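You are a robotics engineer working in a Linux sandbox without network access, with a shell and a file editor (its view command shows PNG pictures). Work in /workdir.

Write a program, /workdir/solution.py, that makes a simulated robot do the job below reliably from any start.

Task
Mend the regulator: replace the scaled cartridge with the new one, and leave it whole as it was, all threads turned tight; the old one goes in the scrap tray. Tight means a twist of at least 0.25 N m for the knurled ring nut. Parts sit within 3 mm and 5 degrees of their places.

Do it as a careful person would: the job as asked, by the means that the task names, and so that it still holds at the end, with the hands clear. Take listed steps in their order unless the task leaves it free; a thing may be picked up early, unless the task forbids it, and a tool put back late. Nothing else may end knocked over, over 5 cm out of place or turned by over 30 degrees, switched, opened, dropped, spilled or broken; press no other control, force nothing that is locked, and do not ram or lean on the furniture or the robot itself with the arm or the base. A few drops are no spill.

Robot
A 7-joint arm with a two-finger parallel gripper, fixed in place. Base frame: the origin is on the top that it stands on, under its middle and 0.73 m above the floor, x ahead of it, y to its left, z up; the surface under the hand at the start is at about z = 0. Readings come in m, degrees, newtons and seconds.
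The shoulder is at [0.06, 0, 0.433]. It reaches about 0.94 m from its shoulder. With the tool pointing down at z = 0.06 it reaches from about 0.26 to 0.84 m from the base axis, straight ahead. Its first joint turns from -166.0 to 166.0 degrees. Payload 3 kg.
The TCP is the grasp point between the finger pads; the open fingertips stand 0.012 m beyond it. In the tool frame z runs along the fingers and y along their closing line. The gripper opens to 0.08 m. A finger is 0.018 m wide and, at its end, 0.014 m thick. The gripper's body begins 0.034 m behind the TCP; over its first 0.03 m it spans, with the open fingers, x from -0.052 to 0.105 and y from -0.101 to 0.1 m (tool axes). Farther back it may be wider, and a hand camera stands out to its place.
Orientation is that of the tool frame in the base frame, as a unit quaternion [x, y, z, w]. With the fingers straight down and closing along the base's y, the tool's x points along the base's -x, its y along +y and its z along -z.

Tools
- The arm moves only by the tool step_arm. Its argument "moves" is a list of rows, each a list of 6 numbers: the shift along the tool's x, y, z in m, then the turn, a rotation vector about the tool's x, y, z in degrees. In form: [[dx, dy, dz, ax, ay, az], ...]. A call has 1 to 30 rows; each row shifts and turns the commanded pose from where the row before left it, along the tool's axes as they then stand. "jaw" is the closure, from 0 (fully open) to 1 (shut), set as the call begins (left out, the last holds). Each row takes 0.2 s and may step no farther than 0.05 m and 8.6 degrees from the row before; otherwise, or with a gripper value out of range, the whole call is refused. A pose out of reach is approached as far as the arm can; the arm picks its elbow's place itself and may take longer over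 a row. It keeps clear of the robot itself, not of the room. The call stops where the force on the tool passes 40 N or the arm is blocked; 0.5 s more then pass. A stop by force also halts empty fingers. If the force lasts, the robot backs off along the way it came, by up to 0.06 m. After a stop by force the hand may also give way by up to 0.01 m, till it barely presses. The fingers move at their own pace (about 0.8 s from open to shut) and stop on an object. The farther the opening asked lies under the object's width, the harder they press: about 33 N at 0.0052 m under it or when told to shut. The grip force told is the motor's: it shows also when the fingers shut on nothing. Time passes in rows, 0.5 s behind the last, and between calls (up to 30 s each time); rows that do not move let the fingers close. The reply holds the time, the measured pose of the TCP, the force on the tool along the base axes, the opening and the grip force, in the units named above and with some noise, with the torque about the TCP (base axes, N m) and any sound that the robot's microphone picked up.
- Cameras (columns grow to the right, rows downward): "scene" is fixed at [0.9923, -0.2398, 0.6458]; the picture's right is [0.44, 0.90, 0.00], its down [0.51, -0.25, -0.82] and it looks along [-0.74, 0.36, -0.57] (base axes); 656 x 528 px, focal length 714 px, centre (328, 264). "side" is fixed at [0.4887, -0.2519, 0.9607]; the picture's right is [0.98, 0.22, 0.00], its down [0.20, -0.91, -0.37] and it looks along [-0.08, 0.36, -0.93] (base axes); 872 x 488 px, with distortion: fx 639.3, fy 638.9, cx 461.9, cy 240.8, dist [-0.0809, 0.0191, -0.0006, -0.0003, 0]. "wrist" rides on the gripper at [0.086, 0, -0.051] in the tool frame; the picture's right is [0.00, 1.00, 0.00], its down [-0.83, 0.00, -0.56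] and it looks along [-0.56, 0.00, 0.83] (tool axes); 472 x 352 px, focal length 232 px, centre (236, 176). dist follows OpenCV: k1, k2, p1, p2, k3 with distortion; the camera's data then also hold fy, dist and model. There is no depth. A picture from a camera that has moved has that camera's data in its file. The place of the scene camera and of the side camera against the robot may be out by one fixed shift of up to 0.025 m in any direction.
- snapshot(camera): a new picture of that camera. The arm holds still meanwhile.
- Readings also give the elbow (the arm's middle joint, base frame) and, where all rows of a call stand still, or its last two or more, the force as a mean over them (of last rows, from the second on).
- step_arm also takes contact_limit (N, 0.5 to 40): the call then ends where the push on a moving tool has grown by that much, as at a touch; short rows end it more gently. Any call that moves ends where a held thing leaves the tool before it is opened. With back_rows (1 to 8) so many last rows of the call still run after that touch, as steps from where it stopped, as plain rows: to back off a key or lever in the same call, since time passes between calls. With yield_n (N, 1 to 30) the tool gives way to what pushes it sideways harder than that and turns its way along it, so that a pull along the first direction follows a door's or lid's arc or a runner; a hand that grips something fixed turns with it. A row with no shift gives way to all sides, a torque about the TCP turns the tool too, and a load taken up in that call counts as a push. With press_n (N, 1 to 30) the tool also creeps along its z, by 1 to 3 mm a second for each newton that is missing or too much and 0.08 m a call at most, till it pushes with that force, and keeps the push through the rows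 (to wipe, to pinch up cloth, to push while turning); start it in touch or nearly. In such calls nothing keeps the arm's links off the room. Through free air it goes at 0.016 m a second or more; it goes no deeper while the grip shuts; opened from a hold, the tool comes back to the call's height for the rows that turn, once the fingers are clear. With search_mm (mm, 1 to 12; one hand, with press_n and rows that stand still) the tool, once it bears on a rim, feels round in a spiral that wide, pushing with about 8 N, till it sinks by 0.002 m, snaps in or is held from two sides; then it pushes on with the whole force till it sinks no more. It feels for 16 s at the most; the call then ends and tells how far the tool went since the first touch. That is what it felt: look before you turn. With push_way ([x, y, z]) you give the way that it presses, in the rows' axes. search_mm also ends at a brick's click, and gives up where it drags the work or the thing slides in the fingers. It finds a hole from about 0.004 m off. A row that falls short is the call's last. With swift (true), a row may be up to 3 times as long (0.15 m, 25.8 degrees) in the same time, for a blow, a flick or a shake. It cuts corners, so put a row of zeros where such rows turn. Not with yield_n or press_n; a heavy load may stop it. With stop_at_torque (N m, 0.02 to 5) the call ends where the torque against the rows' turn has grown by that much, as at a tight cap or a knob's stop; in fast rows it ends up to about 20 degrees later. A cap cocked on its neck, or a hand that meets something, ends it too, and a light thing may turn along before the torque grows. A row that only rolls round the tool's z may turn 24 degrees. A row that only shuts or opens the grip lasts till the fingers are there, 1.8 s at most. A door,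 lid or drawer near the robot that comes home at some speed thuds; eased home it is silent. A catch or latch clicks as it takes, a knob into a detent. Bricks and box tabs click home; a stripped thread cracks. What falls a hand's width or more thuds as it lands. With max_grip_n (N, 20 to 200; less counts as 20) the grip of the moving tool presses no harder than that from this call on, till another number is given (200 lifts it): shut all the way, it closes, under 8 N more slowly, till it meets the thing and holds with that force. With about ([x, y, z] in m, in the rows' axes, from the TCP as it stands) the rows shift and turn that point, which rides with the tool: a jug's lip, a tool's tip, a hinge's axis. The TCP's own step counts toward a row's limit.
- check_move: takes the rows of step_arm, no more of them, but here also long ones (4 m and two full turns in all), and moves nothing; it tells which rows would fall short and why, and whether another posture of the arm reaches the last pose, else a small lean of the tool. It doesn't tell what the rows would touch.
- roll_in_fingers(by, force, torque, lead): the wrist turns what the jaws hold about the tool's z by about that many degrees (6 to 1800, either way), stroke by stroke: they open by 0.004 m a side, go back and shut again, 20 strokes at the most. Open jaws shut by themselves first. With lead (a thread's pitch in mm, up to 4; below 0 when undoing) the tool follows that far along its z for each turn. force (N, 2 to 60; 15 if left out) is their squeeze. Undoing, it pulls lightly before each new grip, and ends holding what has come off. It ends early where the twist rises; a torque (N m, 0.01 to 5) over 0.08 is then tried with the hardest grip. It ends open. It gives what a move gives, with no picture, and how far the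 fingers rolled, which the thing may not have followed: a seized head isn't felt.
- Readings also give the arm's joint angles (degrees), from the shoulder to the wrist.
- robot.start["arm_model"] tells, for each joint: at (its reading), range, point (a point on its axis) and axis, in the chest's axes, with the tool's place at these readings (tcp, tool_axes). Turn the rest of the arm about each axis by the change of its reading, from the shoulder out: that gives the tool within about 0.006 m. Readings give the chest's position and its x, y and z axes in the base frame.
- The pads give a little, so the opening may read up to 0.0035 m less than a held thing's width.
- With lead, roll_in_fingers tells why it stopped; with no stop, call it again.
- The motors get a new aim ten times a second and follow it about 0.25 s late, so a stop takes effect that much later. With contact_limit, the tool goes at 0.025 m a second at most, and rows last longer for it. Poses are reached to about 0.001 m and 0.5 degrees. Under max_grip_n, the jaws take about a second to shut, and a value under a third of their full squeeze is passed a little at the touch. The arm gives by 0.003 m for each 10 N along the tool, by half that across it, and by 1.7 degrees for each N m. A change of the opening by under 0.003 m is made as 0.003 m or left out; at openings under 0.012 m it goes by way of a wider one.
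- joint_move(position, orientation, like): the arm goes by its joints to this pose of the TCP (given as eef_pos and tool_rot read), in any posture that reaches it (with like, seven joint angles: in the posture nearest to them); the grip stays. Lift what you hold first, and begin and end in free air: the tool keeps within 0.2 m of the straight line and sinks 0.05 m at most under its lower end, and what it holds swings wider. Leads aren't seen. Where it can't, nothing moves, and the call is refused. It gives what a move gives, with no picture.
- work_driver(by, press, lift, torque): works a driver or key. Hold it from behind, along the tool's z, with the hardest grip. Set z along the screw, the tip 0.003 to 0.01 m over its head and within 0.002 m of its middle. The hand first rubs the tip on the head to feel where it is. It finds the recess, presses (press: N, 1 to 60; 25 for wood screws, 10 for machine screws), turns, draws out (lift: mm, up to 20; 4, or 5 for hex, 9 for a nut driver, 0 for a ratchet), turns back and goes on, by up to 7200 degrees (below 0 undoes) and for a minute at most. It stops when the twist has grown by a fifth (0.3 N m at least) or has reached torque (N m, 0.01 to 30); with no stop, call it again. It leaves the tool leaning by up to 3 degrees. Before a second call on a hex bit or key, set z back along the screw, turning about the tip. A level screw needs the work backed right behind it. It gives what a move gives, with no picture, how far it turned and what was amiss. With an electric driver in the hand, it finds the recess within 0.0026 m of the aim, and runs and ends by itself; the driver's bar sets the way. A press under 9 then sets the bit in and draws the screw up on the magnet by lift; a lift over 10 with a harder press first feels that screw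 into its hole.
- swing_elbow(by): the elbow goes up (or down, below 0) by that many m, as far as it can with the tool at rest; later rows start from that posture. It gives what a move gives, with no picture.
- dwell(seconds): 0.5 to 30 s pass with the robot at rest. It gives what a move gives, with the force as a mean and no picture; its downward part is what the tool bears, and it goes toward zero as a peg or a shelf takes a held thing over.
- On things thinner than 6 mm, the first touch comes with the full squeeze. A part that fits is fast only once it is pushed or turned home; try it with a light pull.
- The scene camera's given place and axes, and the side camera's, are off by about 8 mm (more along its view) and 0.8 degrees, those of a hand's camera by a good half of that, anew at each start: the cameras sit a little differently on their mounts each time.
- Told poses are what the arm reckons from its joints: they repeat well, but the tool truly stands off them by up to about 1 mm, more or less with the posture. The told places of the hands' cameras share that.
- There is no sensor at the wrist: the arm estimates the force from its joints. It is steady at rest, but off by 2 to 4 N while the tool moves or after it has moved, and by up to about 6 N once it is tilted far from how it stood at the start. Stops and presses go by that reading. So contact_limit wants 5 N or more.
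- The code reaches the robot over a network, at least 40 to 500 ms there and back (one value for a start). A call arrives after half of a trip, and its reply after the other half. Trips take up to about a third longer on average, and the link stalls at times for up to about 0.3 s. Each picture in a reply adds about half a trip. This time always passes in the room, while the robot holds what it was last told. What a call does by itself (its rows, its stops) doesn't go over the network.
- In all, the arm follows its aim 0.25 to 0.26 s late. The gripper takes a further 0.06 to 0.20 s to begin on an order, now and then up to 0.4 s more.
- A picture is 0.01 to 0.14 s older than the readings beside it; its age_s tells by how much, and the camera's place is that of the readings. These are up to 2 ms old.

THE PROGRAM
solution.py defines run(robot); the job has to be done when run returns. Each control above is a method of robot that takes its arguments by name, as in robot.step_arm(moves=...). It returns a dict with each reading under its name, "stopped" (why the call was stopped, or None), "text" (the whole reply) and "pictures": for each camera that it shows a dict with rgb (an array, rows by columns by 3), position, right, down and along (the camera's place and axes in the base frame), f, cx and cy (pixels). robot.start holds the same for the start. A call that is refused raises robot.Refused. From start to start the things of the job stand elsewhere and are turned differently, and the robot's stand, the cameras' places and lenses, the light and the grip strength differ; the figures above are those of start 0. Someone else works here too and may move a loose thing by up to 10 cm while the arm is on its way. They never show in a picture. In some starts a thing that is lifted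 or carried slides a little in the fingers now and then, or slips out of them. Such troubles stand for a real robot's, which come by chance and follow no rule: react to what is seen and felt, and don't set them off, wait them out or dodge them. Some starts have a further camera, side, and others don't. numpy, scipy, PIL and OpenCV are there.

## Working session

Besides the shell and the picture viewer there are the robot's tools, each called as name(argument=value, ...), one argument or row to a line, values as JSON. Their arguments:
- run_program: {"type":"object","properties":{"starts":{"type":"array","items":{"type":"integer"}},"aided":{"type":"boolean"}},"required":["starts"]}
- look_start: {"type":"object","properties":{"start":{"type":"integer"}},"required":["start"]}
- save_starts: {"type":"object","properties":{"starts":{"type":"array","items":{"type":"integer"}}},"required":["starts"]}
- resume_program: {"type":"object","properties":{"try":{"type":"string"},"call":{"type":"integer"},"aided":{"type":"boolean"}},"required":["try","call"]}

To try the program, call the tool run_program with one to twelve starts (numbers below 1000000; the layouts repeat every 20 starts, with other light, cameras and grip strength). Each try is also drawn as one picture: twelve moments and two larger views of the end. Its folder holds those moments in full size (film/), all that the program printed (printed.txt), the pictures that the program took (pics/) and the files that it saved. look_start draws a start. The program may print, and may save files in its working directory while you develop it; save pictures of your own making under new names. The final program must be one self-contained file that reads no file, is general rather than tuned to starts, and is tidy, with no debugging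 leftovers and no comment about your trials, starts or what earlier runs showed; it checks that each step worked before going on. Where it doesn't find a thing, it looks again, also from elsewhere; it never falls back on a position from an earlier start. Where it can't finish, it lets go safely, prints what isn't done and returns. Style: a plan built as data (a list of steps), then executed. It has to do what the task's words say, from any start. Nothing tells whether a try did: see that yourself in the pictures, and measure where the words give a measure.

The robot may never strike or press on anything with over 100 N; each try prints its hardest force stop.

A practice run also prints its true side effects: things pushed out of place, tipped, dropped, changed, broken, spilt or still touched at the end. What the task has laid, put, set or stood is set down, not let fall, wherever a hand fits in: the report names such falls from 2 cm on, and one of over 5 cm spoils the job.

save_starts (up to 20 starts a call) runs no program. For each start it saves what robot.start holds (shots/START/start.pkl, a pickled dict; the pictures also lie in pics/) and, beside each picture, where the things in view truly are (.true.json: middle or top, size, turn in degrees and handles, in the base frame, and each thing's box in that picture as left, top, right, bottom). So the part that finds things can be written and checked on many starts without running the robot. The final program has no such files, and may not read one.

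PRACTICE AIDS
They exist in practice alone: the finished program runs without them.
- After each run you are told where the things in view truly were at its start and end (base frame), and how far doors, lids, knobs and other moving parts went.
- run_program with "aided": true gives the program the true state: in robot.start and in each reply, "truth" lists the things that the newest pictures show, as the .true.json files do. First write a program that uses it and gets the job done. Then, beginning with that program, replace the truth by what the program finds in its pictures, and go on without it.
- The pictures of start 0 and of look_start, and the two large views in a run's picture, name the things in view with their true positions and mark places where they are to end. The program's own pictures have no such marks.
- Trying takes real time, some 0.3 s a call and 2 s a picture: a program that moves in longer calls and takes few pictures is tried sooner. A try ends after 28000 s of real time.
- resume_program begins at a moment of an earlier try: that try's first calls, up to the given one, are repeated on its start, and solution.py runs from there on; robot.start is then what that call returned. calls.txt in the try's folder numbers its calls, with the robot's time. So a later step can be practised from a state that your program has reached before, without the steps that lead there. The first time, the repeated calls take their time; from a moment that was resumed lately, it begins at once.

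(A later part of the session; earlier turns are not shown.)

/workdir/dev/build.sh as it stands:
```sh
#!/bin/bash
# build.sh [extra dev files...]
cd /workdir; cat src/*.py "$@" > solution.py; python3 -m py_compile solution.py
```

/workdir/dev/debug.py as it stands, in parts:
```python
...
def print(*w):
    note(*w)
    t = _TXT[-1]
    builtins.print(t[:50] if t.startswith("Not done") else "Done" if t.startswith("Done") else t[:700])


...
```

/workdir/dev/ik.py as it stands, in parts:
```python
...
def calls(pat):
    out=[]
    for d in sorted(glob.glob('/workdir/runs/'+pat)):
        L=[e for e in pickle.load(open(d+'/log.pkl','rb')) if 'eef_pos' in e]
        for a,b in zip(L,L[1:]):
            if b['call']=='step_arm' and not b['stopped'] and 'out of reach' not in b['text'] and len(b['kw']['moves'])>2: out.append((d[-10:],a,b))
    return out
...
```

run_program(
  starts=[338,514,554,558,526,550,541,515,535,10],
  aided=true,
)

```text
start 338: the program ran to its end; ended at 123 s after 31 calls; force stops 0; side effects: none; picture: runs/073_start338/film.png
truly, at the start (base frame, m): new cartridge middle [0.178, 0.663, 0.039], turned -140.0 degrees; regulator bonnet middle [0.208, 0.499, 0.124], turned 45.0 degrees; knurled ring nut middle [0.208, 0.499, 0.08], turned 45.0 degrees; scrap top [-0.008, 0.493, 0.004], turned 28.0 degrees; regulator leaflet middle [-0.262, 0.507, 0.133], turned 45.0 degrees
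truly, at the end (base frame, m): new cartridge middle [0.178, 0.663, 0.039], turned -140.0 degrees; regulator bonnet middle [0.208, 0.499, 0.124], turned 45.0 degrees; knurled ring nut middle [0.208, 0.499, 0.08], turned 45.0 degrees; scrap top [-0.008, 0.493, 0.004], turned 28.0 degrees
Done
   twists searches 0
leaflet [1. 2.] 0 tray [-2. -0.] regulator [-0. -1.] new cartridge [-0. -1.] z 0.0 bench ['1 True  [0.88 2.02 0.37', '2 True  [0.83 1.58 0.54', '7 True  [0.76 1.85 0.4 ']

start 514: the program ran to its end; ended at 116 s after 29 calls; force stops 0; side effects: none; picture: runs/073_start514/film.png
truly, at the start (base frame, m): new cartridge middle [0.265, 0.294, 0.039], turned -46.0 degrees; regulator bonnet middle [0.155, 0.4, 0.124], turned -90.0 degrees; knurled ring nut middle [0.155, 0.4, 0.08], turned -90.0 degrees; scrap top [0.158, 0.609, 0.004], turned -108.0 degrees; burner jacket middle [-0.225, 0.707, 0.047], turned 0.0 degrees
truly, at the end (base frame, m): new cartridge middle [0.265, 0.294, 0.039], turned -46.0 degrees; regulator bonnet middle [0.155, 0.4, 0.124], turned -90.0 degrees; knurled ring nut middle [0.155, 0.4, 0.08], turned -90.0 degrees; scrap top [0.158, 0.609, 0.004], turned -108.0 degrees
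Done
   twists searches 0
leaflet [-1.  1.] 0 tray [1. 1.] regulator [ 0. -0.] new cartridge [0. 1.] z 0.8 bench ['1 True  [0.91 1.56 0.49', '2 True  [0.57 1.16 0.62', '7 True  [0.9  1.24 0.47']

start 554: the program ran to its end; ended at 108 s after 29 calls; force stops 0; side effects: none; picture: runs/073_start554/film.png
truly, at the start (base frame, m): new cartridge middle [0.265, 0.294, 0.039], turned -46.0 degrees; regulator bonnet middle [0.155, 0.4, 0.124], turned -90.0 degrees; knurled ring nut middle [0.155, 0.4, 0.08], turned -90.0 degrees; scrap top [0.158, 0.609, 0.004], turned -108.0 degrees
truly, at the end (base frame, m): new cartridge middle [0.265, 0.294, 0.039], turned -46.0 degrees; regulator bonnet middle [0.155, 0.4, 0.124], turned -90.0 degrees; knurled ring nut middle [0.155, 0.4, 0.08], turned -90.0 degrees; scrap top [0.158, 0.609, 0.004], turned -108.0 degrees
Done
   twists searches 0
leaflet [-1.  1.] 0 tray [ 1. -0.] regulator [ 0. -0.] new cartridge [-0.  0.] z 0.2 bench ['1 True  [0.89 1.52 0.52', '2 True  [0.92 1.28 0.63', '7 True  [0.91 1.21 0.5 ']

start 558: the program ran to its end; ended at 111 s after 28 calls; force stops 0; side effects: none; picture: runs/073_start558/film.png
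truly, at the start (base frame, m): new cartridge middle [0.178, 0.663, 0.039], turned -140.0 degrees; regulator bonnet middle [0.208, 0.499, 0.124], turned 45.0 degrees; knurled ring nut middle [0.208, 0.499, 0.08], turned 45.0 degrees; scrap top [-0.008, 0.493, 0.004], turned 28.0 degrees; regulator leaflet middle [-0.262, 0.507, 0.133], turned 45.0 degrees; scrap tray middle [-0.008, 0.493, 0.015], turned 28.0 degrees
truly, at the end (base frame, m): new cartridge middle [0.178, 0.663, 0.039], turned -140.0 degrees; regulator bonnet middle [0.208, 0.499, 0.124], turned 45.0 degrees; knurled ring nut middle [0.208, 0.499, 0.08], turned 45.0 degrees; scrap top [-0.008, 0.493, 0.004], turned 28.0 degrees
Done
   twists searches 0
leaflet [3. 1.] 0 tray [ 1. -0.] regulator [ 2. -1.] new cartridge [ 2. -1.] z 0.3 bench ['1 True  [0.87 1.69 0.37', '2 True  [0.83 1.35 0.52', '7 True  [0.74 1.5  0.44']

start 526: the program ran to its end; ended at 120 s after 34 calls; force stops 0; side effects: none; picture: runs/073_start526/film.png
truly, at the start (base frame, m): new cartridge middle [0.344, 0.482, 0.039], turned -136.0 degrees; regulator bonnet middle [0.244, 0.463, 0.124], turned 45.0 degrees; knurled ring nut middle [0.244, 0.463, 0.08], turned 45.0 degrees; scrap top [0.036, 0.332, 0.004], turned 69.0 degrees; regulator leaflet middle [-0.185, 0.475, 0.133], turned 50.0 degrees
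truly, at the end (base frame, m): new cartridge middle [0.344, 0.482, 0.039], turned -136.0 degrees; regulator bonnet middle [0.244, 0.463, 0.124], turned 45.0 degrees; knurled ring nut middle [0.244, 0.463, 0.08], turned 45.0 degrees; scrap top [0.036, 0.332, 0.004], turned 69.0 degrees
Done
   twists searches 0
leaflet [1. 1.] 1 tray [-1. -1.] regulator [-0. -0.] new cartridge [ 0. -0.] z -0.0 bench ['1 True  [0.91 2.02 0.41', '2 True  [0.75 1.55 0.6 ', '7 True  [0.78 1.76 0.52']

start 550: the program ran to its end; ended at 108 s after 29 calls; force stops 0; side effects: none; picture: runs/073_start550/film.png
truly, at the start (base frame, m): new cartridge middle [0.381, 0.646, 0.039], turned 108.0 degrees; regulator bonnet middle [0.244, 0.463, 0.124], turned 45.0 degrees; knurled ring nut middle [0.244, 0.463, 0.08], turned 45.0 degrees; scrap top [0.022, 0.347, 0.004], turned 19.0 degrees; regulator leaflet middle [-0.168, 0.522, 0.133], turned 38.0 degrees; scrap tray middle [0.022, 0.347, 0.015], turned 19.0 degrees
truly, at the end (base frame, m): new cartridge middle [0.381, 0.646, 0.039], turned 108.0 degrees; regulator bonnet middle [0.244, 0.463, 0.124], turned 45.0 degrees; knurled ring nut middle [0.244, 0.463, 0.08], turned 45.0 degrees; scrap top [0.022, 0.347, 0.004], turned 19.0 degrees
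Done
   twists searches 0
leaflet [-2.  0.] -1 tray [-1. -0.] regulator [-0.  0.] new cartridge [ 0. -0.] z 0.5 bench ['1 True  [0.91 1.93 0.43', '2 True  [0.71 1.42 0.6 ', '7 True  [0.78 1.73 0.53']

start 541: the program ran to its end; ended at 106 s after 28 calls; force stops 0; side effects: none; picture: runs/073_start541/film.png
truly, at the start (base frame, m): new cartridge middle [0.278, 0.519, 0.039], turned 166.0 degrees; regulator bonnet middle [0.244, 0.393, 0.124], turned 45.0 degrees; knurled ring nut middle [0.244, 0.393, 0.08], turned 45.0 degrees; scrap top [0.043, 0.361, 0.004], turned 78.0 degrees; regulator leaflet middle [-0.053, 0.57, 0.133], turned 42.0 degrees; scrap tray middle [0.043, 0.361, 0.015], turned 78.0 degrees
truly, at the end (base frame, m): new cartridge middle [0.278, 0.519, 0.039], turned 166.0 degrees; regulator bonnet middle [0.244, 0.393, 0.124], turned 45.0 degrees; knurled ring nut middle [0.244, 0.393, 0.08], turned 45.0 degrees; scrap top [0.043, 0.361, 0.004], turned 78.0 degrees; regulator leaflet middle [-0.053, 0.57, 0.133], turned 42.0 degrees; scrap tray middle [0.043, 0.361, 0.015], turned 78.0 degrees
Done
   twists searches 0
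leaflet [-0. -3.] 0 tray [-0. -1.] regulator [-0. -1.] new cartridge [ 1. -0.] z 0.4 bench ['1 True  [0.96 1.54 0.65', '2 True  [0.9  1.47 0.71', '7 False  [0.23 1.2  0.24']

start 515: the program ran to its end; ended at 105 s after 26 calls; force stops 0; side effects: none; picture: runs/073_start515/film.png
truly, at the start (base frame, m): new cartridge middle [0.53, -0.283, 0.039], turned -13.0 degrees; regulator bonnet middle [0.286, -0.209, 0.124], turned -45.0 degrees; knurled ring nut middle [0.286, -0.209, 0.08], turned -45.0 degrees; scrap top [0.292, -0.011, 0.004], turned -79.0 degrees
truly, at the end (base frame, m): new cartridge middle [0.53, -0.283, 0.039], turned -13.0 degrees; regulator bonnet middle [0.286, -0.209, 0.124], turned -45.0 degrees; knurled ring nut middle [0.286, -0.209, 0.08], turned -45.0 degrees; scrap top [0.292, -0.011, 0.004], turned -79.0 degrees
Done
   twists searches 0
leaflet [-1.  1.] -1 tray [2. 0.] regulator [1. 0.] new cartridge [ 1. -1.] z 0.6 bench ['1 True  [0.83 1.48 0.67', '2 True  [0.57 0.84 0.73', '7 True  [0.73 1.64 0.42']

start 535: the program ran to its end; ended at 105 s after 27 calls; force stops 0; side effects: none; picture: runs/073_start535/film.png
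truly, at the start (base frame, m): new cartridge middle [0.53, -0.283, 0.039], turned -13.0 degrees; regulator bonnet middle [0.286, -0.209, 0.124], turned -45.0 degrees; knurled ring nut middle [0.286, -0.209, 0.08], turned -45.0 degrees; scrap top [0.292, -0.011, 0.004], turned -79.0 degrees
truly, at the end (base frame, m): new cartridge middle [0.53, -0.283, 0.039], turned -13.0 degrees; regulator bonnet middle [0.286, -0.209, 0.124], turned -45.0 degrees; knurled ring nut middle [0.286, -0.209, 0.08], turned -45.0 degrees; scrap top [0.292, -0.011, 0.004], turned -79.0 degrees
Done
   twists searches 0
leaflet [-1. -1.] 0 tray [-0.  1.] regulator [0. 0.] new cartridge [-0. -0.] z 0.9 bench ['1 True  [0.97 1.64 0.63', '2 True  [0.98 1.47 0.71', '7 False  [0.24 0.87 0.2 ']

start 10: the program ran to its end; ended at 118 s after 28 calls; force stops 0; side effects: none; picture: runs/073_start10/film.png
truly, at the start (base frame, m): new cartridge middle [0.381, 0.646, 0.039], turned 108.0 degrees; regulator bonnet middle [0.244, 0.463, 0.124], turned 45.0 degrees; knurled ring nut middle [0.244, 0.463, 0.08], turned 45.0 degrees; scrap top [0.022, 0.347, 0.004], turned 19.0 degrees; regulator leaflet middle [-0.168, 0.522, 0.133], turned 38.0 degrees; scrap tray middle [0.022, 0.347, 0.015], turned 19.0 degrees
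truly, at the end (base frame, m): new cartridge middle [0.381, 0.646, 0.039], turned 108.0 degrees; regulator bonnet middle [0.244, 0.463, 0.124], turned 45.0 degrees; knurled ring nut middle [0.244, 0.463, 0.08], turned 45.0 degrees; scrap top [0.022, 0.347, 0.004], turned 19.0 degrees
Done
   twists searches 0
leaflet [-0. -1.] -1 tray [1. 0.] regulator [1. 0.] new cartridge [ 1. -0.] z 0.4 bench ['1 True  [0.9  1.76 0.46', '2 True  [0.81 1.58 0.61', '7 True  [0.78 1.85 0.52']
```

```bash
cd /workdir && cp -r src bak/src_073 && dev/build.sh && cp solution.py bak/solution_073.py && cat src/00_head.py && awk 'length>120' solution.py | wc -l && grep -nE "open\(|pickle|truth|aided|import " solution.py; python3 -m pyflakes solution.py 2>&1 | head
```

```text
"""Mend the pressure regulator: swap its scaled cartridge for the new one.

The job is the list PLAN at the end of this file. The things are found by fitting their known
shapes to the wrist camera's pictures. Lengths are in metres and angles in degrees, unless said otherwise.
"""
from contextlib import suppress
from dataclasses import dataclass, replace
from itertools import product

import cv2
import numpy as np
from scipy.spatial.transform import Rotation


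class Trouble(Exception):
    """A step cannot be finished."""


class Setback(Trouble):
    """Something went amiss that a fresh look and another try may mend."""


class Stuck(Setback):
    """A gripped part is held fast where it is."""


class Cramped(Trouble):
    """The hand has no room at a part."""


class Missing(Trouble):
    """A thing is nowhere to be seen."""


# ---------------------------------------------------------------- geometry

0
6:from contextlib import suppress
7:from dataclasses import dataclass, replace
8:from itertools import product
10:import cv2
11:import numpy as np
12:from scipy.spatial.transform import Rotation
python3.13: No module named pyflakes
```

run_program(
  starts=[400,401,402,403,404,405,406,407,408,409],
)

```text
start 400: the program ran to its end; ended at 901 s after 401 calls; force stops 0; side effects: none; picture: runs/074_start400/film.png
truly, at the start (base frame, m): new cartridge middle [0.608, 0.185, 0.039], turned -19.0 degrees; regulator bonnet middle [0.5, 0.055, 0.124], turned 0.0 degrees; knurled ring nut middle [0.5, 0.055, 0.08], turned 0.0 degrees; scrap top [0.237, 0.132, 0.004], turned 16.0 degrees; regulator leaflet middle [0.255, 0.358, 0.133], turned 2.0 degrees; scrap tray middle [0.237, 0.132, 0.015], turned 16.0 degrees
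truly, at the end (base frame, m): new cartridge middle [0.5, 0.055, 0.074], turned -19.0 degrees; regulator bonnet middle [0.501, 0.055, 0.124], turned 0.0 degrees; knurled ring nut middle [0.5, 0.055, 0.08], turned 94.0 degrees; scaled cartridge middle [0.253, 0.136, 0.043], turned 0.0 degrees; scrap top [0.237, 0.132, 0.004], turned 16.0 degrees; regulator leaflet middle [0.255, 0.358, 0.133], turned 2.0 degrees
Done: the new cartridge is fitted, the ring nut is tight and the old cartridge is in the scrap tray.

start 401: the program ran to its end; ended at 721 s after 353 calls; force stops 0; side effects: none; picture: runs/074_start401/film.png
truly, at the start (base frame, m): new cartridge middle [0.278, 0.519, 0.039], turned 166.0 degrees; regulator bonnet middle [0.244, 0.393, 0.124], turned 45.0 degrees; knurled ring nut middle [0.244, 0.393, 0.08], turned 45.0 degrees; scrap top [0.043, 0.361, 0.004], turned 78.0 degrees
truly, at the end (base frame, m): new cartridge middle [0.244, 0.392, 0.074], turned -149.0 degrees; regulator bonnet middle [0.244, 0.393, 0.124], turned 45.0 degrees; knurled ring nut middle [0.244, 0.393, 0.08], turned 151.0 degrees; scaled cartridge middle [0.044, 0.362, 0.043], turned 49.0 degrees; scrap top [0.043, 0.361, 0.004], turned 78.0 degrees
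Done: the new cartridge is fitted, the ring nut is tight and the old cartridge is in the scrap tray.

start 402: the program ran to its end; ended at 812 s after 381 calls; force stops 0; side effects: none; picture: runs/074_start402/film.png
truly, at the start (base frame, m): new cartridge middle [0.694, 0.114, 0.039], turned -136.0 degrees; regulator bonnet middle [0.5, 0.055, 0.124], turned 0.0 degrees; knurled ring nut middle [0.5, 0.055, 0.08], turned 0.0 degrees; scrap top [0.484, 0.27, 0.004], turned -98.0 degrees
truly, at the end (base frame, m): new cartridge middle [0.501, 0.055, 0.074], turned -136.0 degrees; regulator bonnet middle [0.501, 0.055, 0.124], turned 0.0 degrees; knurled ring nut middle [0.5, 0.055, 0.08], turned 94.0 degrees; scaled cartridge middle [0.484, 0.271, 0.043], turned 60.0 degrees; scrap top [0.484, 0.27, 0.004], turned -98.0 degrees
Done: the new cartridge is fitted, the ring nut is tight and the old cartridge is in the scrap tray.

start 403: the program ran to its end; ended at 728 s after 347 calls; force stops 0; side effects: none; picture: runs/074_start403/film.png
truly, at the start (base frame, m): new cartridge middle [0.536, 0.277, 0.039], turned 12.0 degrees; regulator bonnet middle [0.45, 0.105, 0.124], turned 0.0 degrees; knurled ring nut middle [0.45, 0.105, 0.08], turned 0.0 degrees; scrap top [0.363, 0.232, 0.004], turned -10.0 degrees
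truly, at the end (base frame, m): new cartridge middle [0.45, 0.105, 0.074], turned 11.0 degrees; regulator bonnet middle [0.45, 0.105, 0.124], turned 0.0 degrees; knurled ring nut middle [0.45, 0.105, 0.08], turned 104.0 degrees; scaled cartridge middle [0.361, 0.232, 0.043], turned 0.0 degrees; scrap top [0.363, 0.232, 0.004], turned -10.0 degrees
Done: the new cartridge is fitted, the ring nut is tight and the old cartridge is in the scrap tray.

start 404: the program ran to its end; ended at 698 s after 349 calls; force stops 0; side effects: none; picture: runs/074_start404/film.png
truly, at the start (base frame, m): new cartridge middle [0.592, -0.182, 0.039], turned -180.0 degrees; regulator bonnet middle [0.392, -0.173, 0.124], turned -45.0 degrees; knurled ring nut middle [0.392, -0.173, 0.08], turned -45.0 degrees; scrap top [0.284, 0.075, 0.004], turned -63.0 degrees
truly, at the end (base frame, m): new cartridge middle [0.393, -0.173, 0.073], turned 135.0 degrees; regulator bonnet middle [0.393, -0.174, 0.124], turned -45.0 degrees; knurled ring nut middle [0.392, -0.173, 0.08], turned 57.0 degrees; scaled cartridge middle [0.285, 0.075, 0.043], turned -45.0 degrees; scrap top [0.284, 0.075, 0.004], turned -63.0 degrees
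Done: the new cartridge is fitted, the ring nut is tight and the old cartridge is in the scrap tray.

start 405: the program ran to its end; ended at 1040 s after 409 calls; force stops 0; side effects: none; picture: runs/074_start405/film.png
truly, at the start (base frame, m): new cartridge middle [0.346, 0.082, 0.039], turned 27.0 degrees; regulator bonnet middle [0.205, 0.25, 0.124], turned -90.0 degrees; knurled ring nut middle [0.205, 0.25, 0.08], turned -90.0 degrees; scrap top [0.265, 0.519, 0.004], turned -65.0 degrees; regulator leaflet middle [0.509, 0.41, 0.133], turned -91.0 degrees
truly, at the end (base frame, m): new cartridge middle [0.205, 0.25, 0.074], turned 73.0 degrees; regulator bonnet middle [0.206, 0.25, 0.124], turned -91.0 degrees; knurled ring nut middle [0.205, 0.25, 0.08], turned -19.0 degrees; scaled cartridge middle [0.265, 0.521, 0.043], turned -90.0 degrees; scrap top [0.265, 0.519, 0.004], turned -65.0 degrees
Done: the new cartridge is fitted, the ring nut is tight and the old cartridge is in the scrap tray.

start 406: the program ran to its end; ended at 802 s after 358 calls; force stops 0; side effects: none; picture: runs/074_start406/film.png
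truly, at the start (base frame, m): new cartridge middle [0.344, 0.482, 0.039], turned -136.0 degrees; regulator bonnet middle [0.244, 0.463, 0.124], turned 45.0 degrees; knurled ring nut middle [0.244, 0.463, 0.08], turned 45.0 degrees; scrap top [0.036, 0.332, 0.004], turned 69.0 degrees; regulator leaflet middle [-0.185, 0.475, 0.133], turned 50.0 degrees; scrap tray middle [0.036, 0.332, 0.015], turned 69.0 degrees
truly, at the end (base frame, m): new cartridge middle [0.244, 0.464, 0.074], turned -90.0 degrees; regulator bonnet middle [0.243, 0.463, 0.124], turned 45.0 degrees; knurled ring nut middle [0.244, 0.463, 0.08], turned 143.0 degrees; scaled cartridge middle [0.042, 0.348, 0.043], turned 45.0 degrees; scrap top [0.036, 0.332, 0.004], turned 69.0 degrees
Done: the new cartridge is fitted, the ring nut is tight and the old cartridge is in the scrap tray.

start 407: the program ran to its end; ended at 768 s after 348 calls; force stops 0; side effects: none; picture: runs/074_start407/film.png
truly, at the start (base frame, m): new cartridge middle [0.568, 0.224, 0.039], turned -115.0 degrees; regulator bonnet middle [0.5, 0.055, 0.124], turned 0.0 degrees; knurled ring nut middle [0.5, 0.055, 0.08], turned 0.0 degrees; scrap top [0.331, 0.199, 0.004], turned -6.0 degrees; scrap tray middle [0.331, 0.199, 0.015], turned -6.0 degrees; regulator leaflet middle [0.211, 0.385, 0.133], turned 2.0 degrees
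truly, at the end (base frame, m): new cartridge middle [0.5, 0.055, 0.074], turned -115.0 degrees; regulator bonnet middle [0.501, 0.055, 0.124], turned 0.0 degrees; knurled ring nut middle [0.5, 0.055, 0.08], turned 94.0 degrees; scaled cartridge middle [0.347, 0.197, 0.043], turned 0.0 degrees; scrap top [0.331, 0.199, 0.004], turned -6.0 degrees; scrap tray middle [0.331, 0.199, 0.015], turned -6.0 degrees
Done: the new cartridge is fitted, the ring nut is tight and the old cartridge is in the scrap tray.

start 408: the program ran to its end; ended at 738 s after 378 calls; force stops 0; side effects: none; picture: runs/074_start408/film.png
truly, at the start (base frame, m): new cartridge middle [0.504, -0.335, 0.039], turned -171.0 degrees; regulator bonnet middle [0.357, -0.209, 0.124], turned -45.0 degrees; knurled ring nut middle [0.357, -0.209, 0.08], turned -45.0 degrees; scrap top [0.257, 0.01, 0.004], turned -37.0 degrees
truly, at the end (base frame, m): new cartridge middle [0.357, -0.209, 0.074], turned 144.0 degrees; regulator bonnet middle [0.357, -0.208, 0.124], turned -45.0 degrees; knurled ring nut middle [0.357, -0.209, 0.08], turned 54.0 degrees; scaled cartridge middle [0.27, 0.0, 0.043], turned -45.0 degrees; scrap top [0.257, 0.01, 0.004], turned -37.0 degrees
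Done: the new cartridge is fitted, the ring nut is tight and the old cartridge is in the scrap tray.

start 409: the program ran to its end; ended at 681 s after 347 calls; force stops 0; side effects: none; picture: runs/074_start409/film.png
truly, at the start (base frame, m): new cartridge middle [0.532, 0.129, 0.039], turned 138.0 degrees; regulator bonnet middle [0.5, 0.205, 0.124], turned 0.0 degrees; knurled ring nut middle [0.5, 0.205, 0.08], turned 0.0 degrees; scrap top [0.363, 0.348, 0.004], turned -13.0 degrees
truly, at the end (base frame, m): new cartridge middle [0.5, 0.205, 0.074], turned 137.0 degrees; regulator bonnet middle [0.499, 0.205, 0.124], turned 0.0 degrees; knurled ring nut middle [0.5, 0.205, 0.08], turned 108.0 degrees; scaled cartridge middle [0.36, 0.349, 0.043], turned 0.0 degrees; scrap top [0.363, 0.348, 0.004], turned -13.0 degrees
Done: the new cartridge is fitted, the ring nut is tight and the old cartridge is in the scrap tray.
```

```bash
cd /workdir; cat > dev/ends.py <<'E'
import sys,glob
from PIL import Image, ImageDraw
ds=sorted(glob.glob(sys.argv[1]))
im=Image.new('RGB',(1500,400*((len(ds)+2)//3)))
for i,d in enumerate(ds):
    f=Image.open(d+'/film.png').convert('RGB'); a=f.crop((70,600,570,1000)); ImageDraw.Draw(a).text((5,5),d[-3:],fill=(255,255,0)); im.paste(a,((i%3)*500,(i//3)*400))
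im.save('v/ends.png')
E
python3 dev/ends.py 'runs/074_start*'; tail -3 runs/074_start405/calls.txt; ls runs/074_start405/pics | head -12; cat runs/074_start405/printed.txt
```

```text
407 1035.7 s joint_move
408 1036.2 s snapshot
409 1040.1 s joint_move
000_scene.json
000_scene.png
000_side.json
000_side.png
000_wrist.json
000_wrist.png
001_wrist.json
001_wrist.png
003_wrist.json
003_wrist.png
006_wrist.json
006_wrist.png
Done: the new cartridge is fitted, the ring nut is tight and the old cartridge is in the scrap tray.
```

View /workdir/v/ends.png

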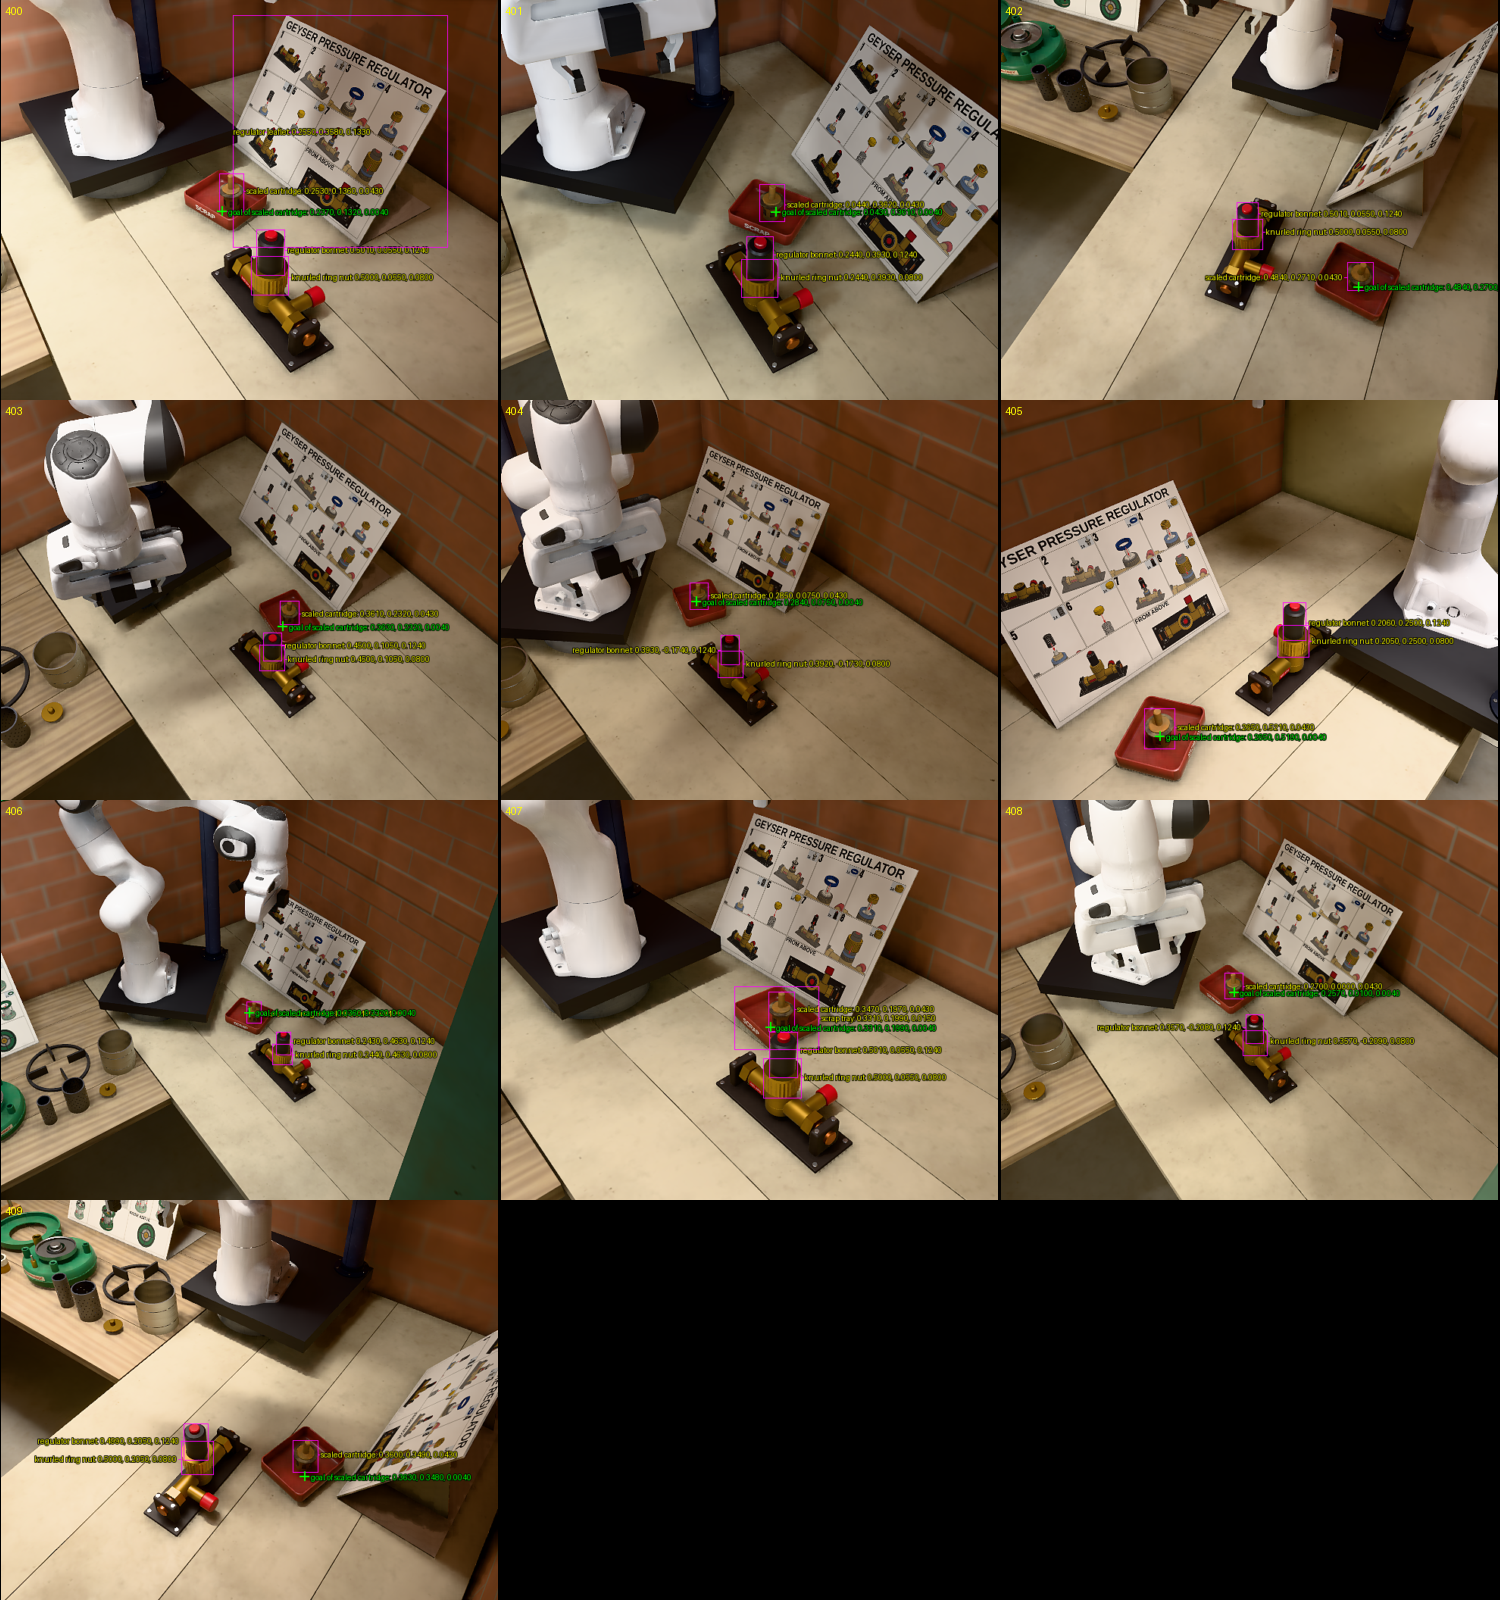

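View /workdir/runs/074_start405/film.png

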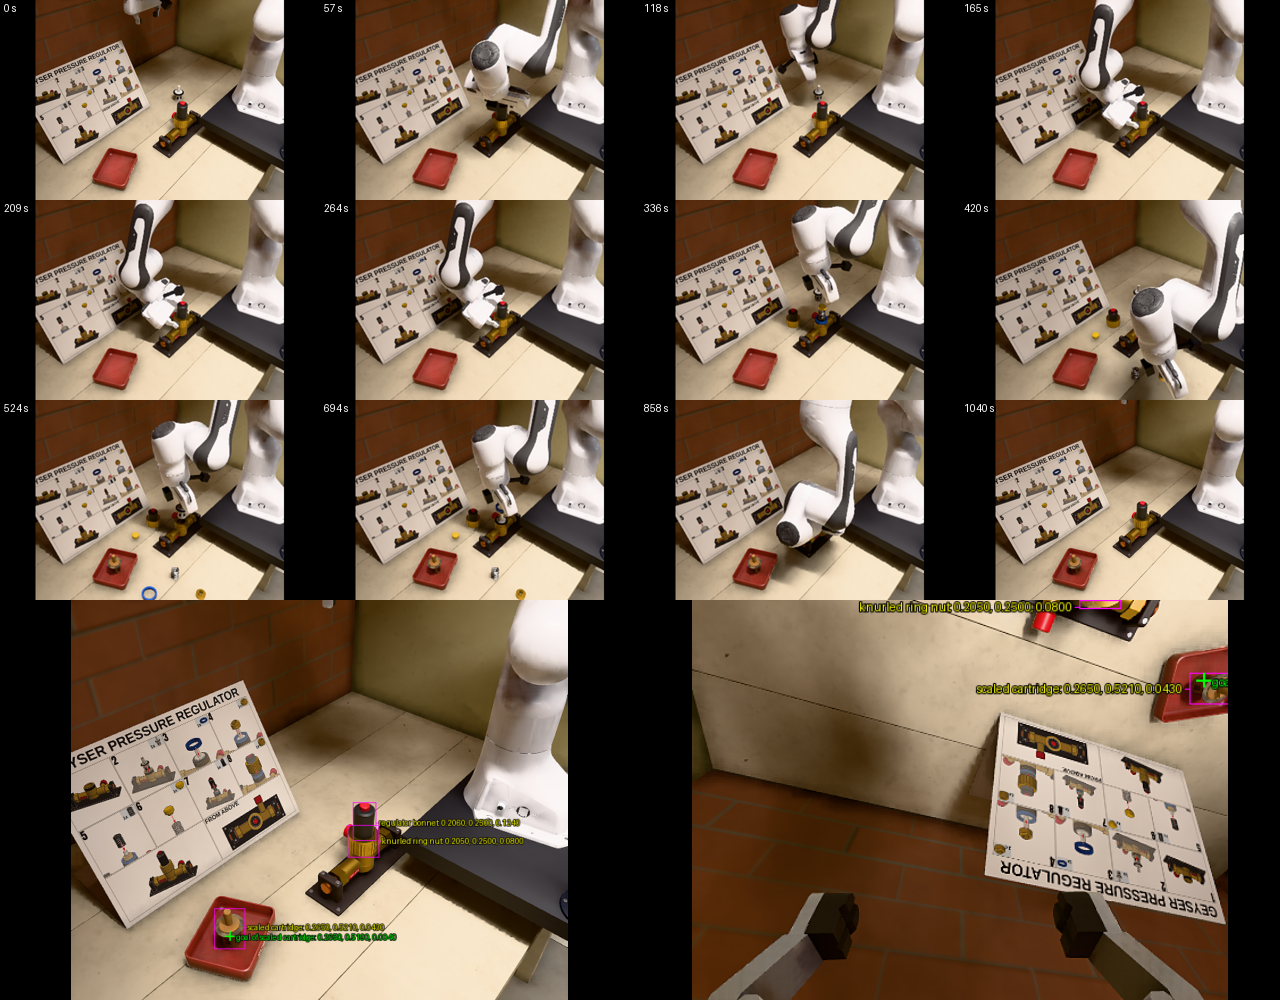

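```bash
cd /workdir && cat > dev/seq.py <<'E'
import sys,glob,re
for d in sorted(glob.glob(sys.argv[1])):
    s=''.join({'snapshot':'o','step_arm':'.','joint_move':'J'}.get(l.split()[-1],'?') for l in open(d+'/calls.txt') if l.strip())
    # searches after the survey: two or more pictures in a row with only travel between them
    print(d[-3:],len(s),[(m.start()+1,m.group()) for m in re.finditer(r'(\.?J\.{0,2}o){3,}',s) if m.start()>45])
E
python3 dev/seq.py 'runs/074_start*'; cat dev/data.py | head -30
```

```text
400 401 [(170, '.J.oJoJoJoJoJoJoJoJoJ.oJo.J.o.JoJoJ.o.J.o.J.o.J.o')]
401 353 []
402 381 [(212, '.J.oJoJ.o.J.o.J.o.JoJ.o')]
403 347 []
404 349 []
405 409 [(214, '.J.oJoJ.o.J.o.J.o.JoJoJ.o.J.o.J.o.JoJ.o')]
406 358 []
407 348 []
408 378 [(207, '.J.oJoJ.o.J.o.J.o.JoJ.o')]
409 347 []
import sys,pickle,glob,json,numpy as np,cv2
sys.path.insert(0,'/workdir')
TRUE = {"old cartridge": "scaled cartridge", "new cartridge": "new cartridge", "slip ring": "slip ring", "spring seat": "spring seat",
        "spring": "steel spring", "spring button": "spring button", "bonnet": "regulator bonnet"}
import cell as _c
def runlog(d):
    L=pickle.load(open(d+'/log.pkl','rb'))
    fs=[f for f in sorted(glob.glob(d+'/pics/*_wrist.png'),key=lambda f:int(f.split('/')[-1].split('_')[0])) if '/000_' not in f]
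    P=[np.array(json.load(open(f[:-4]+'.json'))['position']) for f in fs]
    S=[e for e in L if e['call']=='snapshot' and e['kw']['camera']=='wrist']
    last=None; k=S_i=0
    for e in L:
        if 'eef_pos' in e: last=e
        elif e['call']=='snapshot' and e['kw']['camera']=='wrist':
            e['last']=last; e['T']={t['name']:t for t in e.get('truth',[])}
            if last:
                c=moved(pose(last['eef_pos'],Rotation.from_quat(last['tool_rot']).as_matrix()),[e['mount'][:3,3]])[0]
                k+=next((j for j in range(1+len(fs)-k-len(S)+S_i) if length(P[k+j]-c)<.015),0)
            e['file']=fs[k]; k+=1; S_i+=1
    return L,S
```

run_program(
  starts=[410,411,412,413,414,415,416,417,418,419],
)

```text
start 410: the program ran to its end; ended at 739 s after 347 calls; force stops 0; side effects: none; picture: runs/075_start410/film.png
truly, at the start (base frame, m): new cartridge middle [0.382, 0.646, 0.039], turned 108.0 degrees; regulator bonnet middle [0.244, 0.463, 0.124], turned 45.0 degrees; knurled ring nut middle [0.244, 0.463, 0.08], turned 45.0 degrees; scrap top [0.022, 0.347, 0.004], turned 19.0 degrees; regulator leaflet middle [-0.167, 0.522, 0.133], turned 38.0 degrees
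truly, at the end (base frame, m): new cartridge middle [0.244, 0.464, 0.074], turned 152.0 degrees; regulator bonnet middle [0.244, 0.464, 0.124], turned 45.0 degrees; knurled ring nut middle [0.244, 0.463, 0.08], turned 152.0 degrees; scaled cartridge middle [0.024, 0.348, 0.043], turned 45.0 degrees; scrap top [0.022, 0.347, 0.004], turned 19.0 degrees
Done: the new cartridge is fitted, the ring nut is tight and the old cartridge is in the scrap tray.

start 411: the program ran to its end; ended at 1111 s after 515 calls; force stops 0; side effects: none; picture: runs/075_start411/film.png
truly, at the start (base frame, m): new cartridge middle [0.631, 0.105, 0.039], turned -50.0 degrees; regulator bonnet middle [0.5, 0.105, 0.124], turned 0.0 degrees; knurled ring nut middle [0.5, 0.105, 0.08], turned 0.0 degrees; scrap top [0.309, 0.212, 0.004], turned -13.0 degrees; burner jacket middle [0.193, -0.275, 0.047], turned 90.0 degrees
truly, at the end (base frame, m): new cartridge middle [0.5, 0.105, 0.073], turned -50.0 degrees; regulator bonnet middle [0.501, 0.104, 0.124], turned 0.0 degrees; knurled ring nut middle [0.5, 0.105, 0.08], turned 102.0 degrees; scaled cartridge middle [0.308, 0.213, 0.043], turned 0.0 degrees; scrap top [0.31, 0.212, 0.004], turned -13.0 degrees
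Done: the new cartridge is fitted, the ring nut is tight and the old cartridge is in the scrap tray.

start 412: the program ran to its end; ended at 790 s after 347 calls; force stops 0; side effects: none; picture: runs/075_start412/film.png
truly, at the start (base frame, m): new cartridge middle [0.148, -0.69, 0.039], turned 108.0 degrees; regulator bonnet middle [0.055, -0.45, 0.124], turned -90.0 degrees; knurled ring nut middle [0.055, -0.45, 0.08], turned -90.0 degrees; scrap top [0.161, -0.182, 0.004], turned -73.0 degrees
truly, at the end (base frame, m): new cartridge middle [0.055, -0.45, 0.073], turned 18.0 degrees; regulator bonnet middle [0.055, -0.45, 0.124], turned -90.0 degrees; knurled ring nut middle [0.055, -0.45, 0.08], turned 11.0 degrees; scaled cartridge middle [0.162, -0.183, 0.043], turned -90.0 degrees; scrap top [0.161, -0.182, 0.004], turned -73.0 degrees
Done: the new cartridge is fitted, the ring nut is tight and the old cartridge is in the scrap tray.

start 413: the program ran to its end; ended at 713 s after 349 calls; force stops 0; side effects: none; picture: runs/075_start413/film.png
truly, at the start (base frame, m): new cartridge middle [0.672, 0.013, 0.039], turned 160.0 degrees; regulator bonnet middle [0.5, 0.055, 0.124], turned 0.0 degrees; knurled ring nut middle [0.5, 0.055, 0.08], turned 0.0 degrees; scrap top [0.313, 0.165, 0.004], turned 24.0 degrees; scrap tray middle [0.313, 0.165, 0.015], turned 24.0 degrees
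truly, at the end (base frame, m): new cartridge middle [0.5, 0.055, 0.073], turned 160.0 degrees; regulator bonnet middle [0.5, 0.054, 0.124], turned 0.0 degrees; knurled ring nut middle [0.5, 0.055, 0.08], turned 100.0 degrees; scaled cartridge middle [0.328, 0.174, 0.043], turned -1.0 degrees; scrap top [0.313, 0.165, 0.004], turned 24.0 degrees
Done: the new cartridge is fitted, the ring nut is tight and the old cartridge is in the scrap tray.

start 414: the program ran to its end; ended at 712 s after 350 calls; force stops 0; side effects: none; picture: runs/075_start414/film.png
truly, at the start (base frame, m): new cartridge middle [0.265, 0.294, 0.039], turned -46.0 degrees; regulator bonnet middle [0.155, 0.4, 0.124], turned -90.0 degrees; knurled ring nut middle [0.155, 0.4, 0.08], turned -90.0 degrees; scrap top [0.158, 0.609, 0.004], turned -108.0 degrees
truly, at the end (base frame, m): new cartridge middle [0.155, 0.401, 0.074], turned -136.0 degrees; regulator bonnet middle [0.155, 0.401, 0.124], turned -90.0 degrees; knurled ring nut middle [0.155, 0.4, 0.08], turned 13.0 degrees; scaled cartridge middle [0.157, 0.607, 0.043], turned -90.0 degrees; scrap top [0.158, 0.609, 0.004], turned -108.0 degrees
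Done: the new cartridge is fitted, the ring nut is tight and the old cartridge is in the scrap tray.

start 415: the program ran to its end; ended at 679 s after 336 calls; force stops 0; side effects: none; picture: runs/075_start415/film.png
truly, at the start (base frame, m): new cartridge middle [0.53, -0.283, 0.039], turned -13.0 degrees; regulator bonnet middle [0.286, -0.209, 0.124], turned -45.0 degrees; knurled ring nut middle [0.286, -0.209, 0.08], turned -45.0 degrees; scrap top [0.292, -0.012, 0.004], turned -79.0 degrees; regulator leaflet middle [0.468, 0.126, 0.133], turned -44.0 degrees
truly, at the end (base frame, m): new cartridge middle [0.286, -0.209, 0.073], turned -58.0 degrees; regulator bonnet middle [0.286, -0.208, 0.124], turned -45.0 degrees; knurled ring nut middle [0.286, -0.209, 0.08], turned 54.0 degrees; scaled cartridge middle [0.295, -0.028, 0.043], turned -45.0 degrees; scrap top [0.292, -0.012, 0.004], turned -79.0 degrees; regulator leaflet middle [0.468, 0.126, 0.133], turned -44.0 degrees
Done: the new cartridge is fitted, the ring nut is tight and the old cartridge is in the scrap tray.

start 416: the program ran to its end; ended at 1162 s after 525 calls; force stops 0; side effects: none; picture: runs/075_start416/film.png
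truly, at the start (base frame, m): new cartridge middle [0.314, 0.28, 0.039], turned 85.0 degrees; regulator bonnet middle [0.205, 0.25, 0.124], turned -90.0 degrees; knurled ring nut middle [0.205, 0.25, 0.08], turned -90.0 degrees; scrap top [0.226, 0.515, 0.004], turned -108.0 degrees; burner jacket middle [-0.175, 0.557, 0.047], turned 0.0 degrees; scrap tray middle [0.226, 0.515, 0.015], turned -108.0 degrees
truly, at the end (base frame, m): new cartridge middle [0.205, 0.25, 0.074], turned -4.0 degrees; regulator bonnet middle [0.205, 0.25, 0.124], turned -90.0 degrees; knurled ring nut middle [0.205, 0.25, 0.08], turned 14.0 degrees; scaled cartridge middle [0.228, 0.516, 0.043], turned -90.0 degrees; scrap top [0.226, 0.515, 0.004], turned -108.0 degrees
Done: the new cartridge is fitted, the ring nut is tight and the old cartridge is in the scrap tray.

start 417: the program ran to its end; ended at 997 s after 413 calls; force stops 0; side effects: none; picture: runs/075_start417/film.png
truly, at the start (base frame, m): new cartridge middle [0.324, 0.063, 0.039], turned 117.0 degrees; regulator bonnet middle [0.205, 0.25, 0.124], turned -90.0 degrees; knurled ring nut middle [0.205, 0.25, 0.08], turned -90.0 degrees; scrap top [0.215, 0.478, 0.004], turned -109.0 degrees; regulator leaflet middle [0.506, 0.463, 0.133], turned -90.0 degrees; scrap tray middle [0.215, 0.478, 0.015], turned -109.0 degrees
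truly, at the end (base frame, m): new cartridge middle [0.205, 0.25, 0.074], turned 116.0 degrees; regulator bonnet middle [0.206, 0.25, 0.124], turned -90.0 degrees; knurled ring nut middle [0.205, 0.25, 0.08], turned -19.0 degrees; scaled cartridge middle [0.216, 0.48, 0.043], turned -90.0 degrees; scrap top [0.215, 0.478, 0.004], turned -109.0 degrees
Done: the new cartridge is fitted, the ring nut is tight and the old cartridge is in the scrap tray.

start 418: the program ran to its end; ended at 1187 s after 518 calls; force stops 0; side effects: none; picture: runs/075_start418/film.png
truly, at the start (base frame, m): new cartridge middle [0.178, 0.663, 0.039], turned -140.0 degrees; regulator bonnet middle [0.208, 0.499, 0.124], turned 45.0 degrees; knurled ring nut middle [0.208, 0.499, 0.08], turned 45.0 degrees; scrap top [-0.008, 0.493, 0.004], turned 28.0 degrees; regulator leaflet middle [-0.262, 0.507, 0.133], turned 45.0 degrees; scrap tray middle [-0.008, 0.493, 0.015], turned 28.0 degrees
truly, at the end (base frame, m): new cartridge middle [0.208, 0.499, 0.074], turned -94.0 degrees; regulator bonnet middle [0.209, 0.499, 0.124], turned 45.0 degrees; knurled ring nut middle [0.208, 0.499, 0.08], turned 148.0 degrees; scaled cartridge middle [-0.01, 0.493, 0.043], turned 45.0 degrees; scrap top [-0.008, 0.493, 0.004], turned 28.0 degrees
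Done: the new cartridge is fitted, the ring nut is tight and the old cartridge is in the scrap tray.

start 419: the program ran to its end; ended at 745 s after 352 calls; force stops 0; side effects: none; picture: runs/075_start419/film.png
truly, at the start (base frame, m): new cartridge middle [0.294, 0.419, 0.039], turned 100.0 degrees; regulator bonnet middle [0.155, 0.4, 0.124], turned -90.0 degrees; knurled ring nut middle [0.155, 0.4, 0.08], turned -90.0 degrees; scrap top [0.271, 0.654, 0.004], turned -115.0 degrees
truly, at the end (base frame, m): new cartridge middle [0.155, 0.4, 0.073], turned 10.0 degrees; regulator bonnet middle [0.155, 0.399, 0.124], turned -90.0 degrees; knurled ring nut middle [0.155, 0.4, 0.08], turned 12.0 degrees; scaled cartridge middle [0.272, 0.656, 0.043], turned -90.0 degrees; scrap top [0.271, 0.654, 0.004], turned -115.0 degrees
Done: the new cartridge is fitted, the ring nut is tight and the old cartridge is in the scrap tray.
```

```bash
cd /workdir; python3 dev/ends.py 'runs/075_start*'; python3 dev/seq.py 'runs/075_start*' | cut -c1-260; cat > dev/strip.py <<'E'
import sys,glob,re
from PIL import Image, ImageDraw
rows=[]
for d in sorted(glob.glob(sys.argv[1])):
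    s=''.join({'snapshot':'o','step_arm':'.','joint_move':'J'}.get(l.split()[-1],'?') for l in open(d+'/calls.txt') if l.strip())
    fs=[f for f in sorted(glob.glob(d+'/pics/*_wrist.png'),key=lambda f:int(f.split('/')[-1].split('_')[0])) if '/000_' not in f]
    for m in re.finditer(r'(\.?J\.{0,2}o){3,}',s):
        if m.start()>45:
            k=s[:m.start()].count('o'); e=s[:m.end()].count('o'); extra=len(fs)-s.count('o')
            rows.append((d[-3:]+f' call {m.start()} extra {extra}',[fs[min(i,len(fs)-1)] for i in (k-3,k-2,k-1,k,e-2,e-1)]))
W,H=250,186
im=Image.new('RGB',(6*W,H*len(rows)))
for r,(t,fs) in enumerate(rows):
    for c,f in enumerate(fs): im.paste(Image.open(f).convert('RGB').resize((W,H)),(c*W,r*H))
    ImageDraw.Draw(im).text((3,r*H+3),t,fill=(255,255,0))
im.save('v/strip.png'); print([t for t,_ in rows])
E
python3 dev/strip.py 'runs/075_start*'
```

```text
410 347 []
411 515 [(122, '.J.oJoJ.o.J.o.J.o.J.o'), (255, '.J.oJoJ.o.J.oJo.J..o'), (291, '.J.oJoJ.o.J.o.J.o.J..o'), (328, '.J.oJoJoJoJo.J..o'), (360, '.J.oJoJ.oJoJo.JoJ.o')]
412 347 []
413 349 []
414 350 []
415 336 []
416 524 [(110, '.J.oJoJ.o.J.o.J.o.J..o'), (148, '.J.oJoJ.o.J.o.J.o.J..o'), (194, '.J.oJoJ.o.J.o.J.o.J..o'), (231, '.J.oJoJ.o.J.o.J.o.J..o'), (277, '.J.oJoJ.o.J.o.J.oJ.o')]
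417 413 [(146, '.J.oJoJoJoJoJ.o'), (234, '.J.oJoJ.o.J.o.J.o.JoJ.o')]
418 518 [(122, '.J.oJoJoJoJoJ.o'), (235, '.J.oJoJoJoJo.JoJoJ.o.J.o.J.o.J.o'), (333, '.J.oJoJ.o.J.o.J.o.J..o'), (370, '.J.oJoJ.o.J.o.J.o.JoJ.o')]
419 352 []
['411 call 121 extra 0', '411 call 254 extra 0', '411 call 290 extra 0', '411 call 327 extra 0', '411 call 359 extra 0', '416 call 109 extra 0', '416 call 147 extra 0', '416 call 193 extra 0', '416 call 230 extra 0', '416 call 276 extra 0', '417 call 145 extra 0', '417 call 233 extra 0', '418 call 121 extra 0', '418 call 234 extra 0', '418 call 332 extra 0', '418 call 369 extra 0']
```

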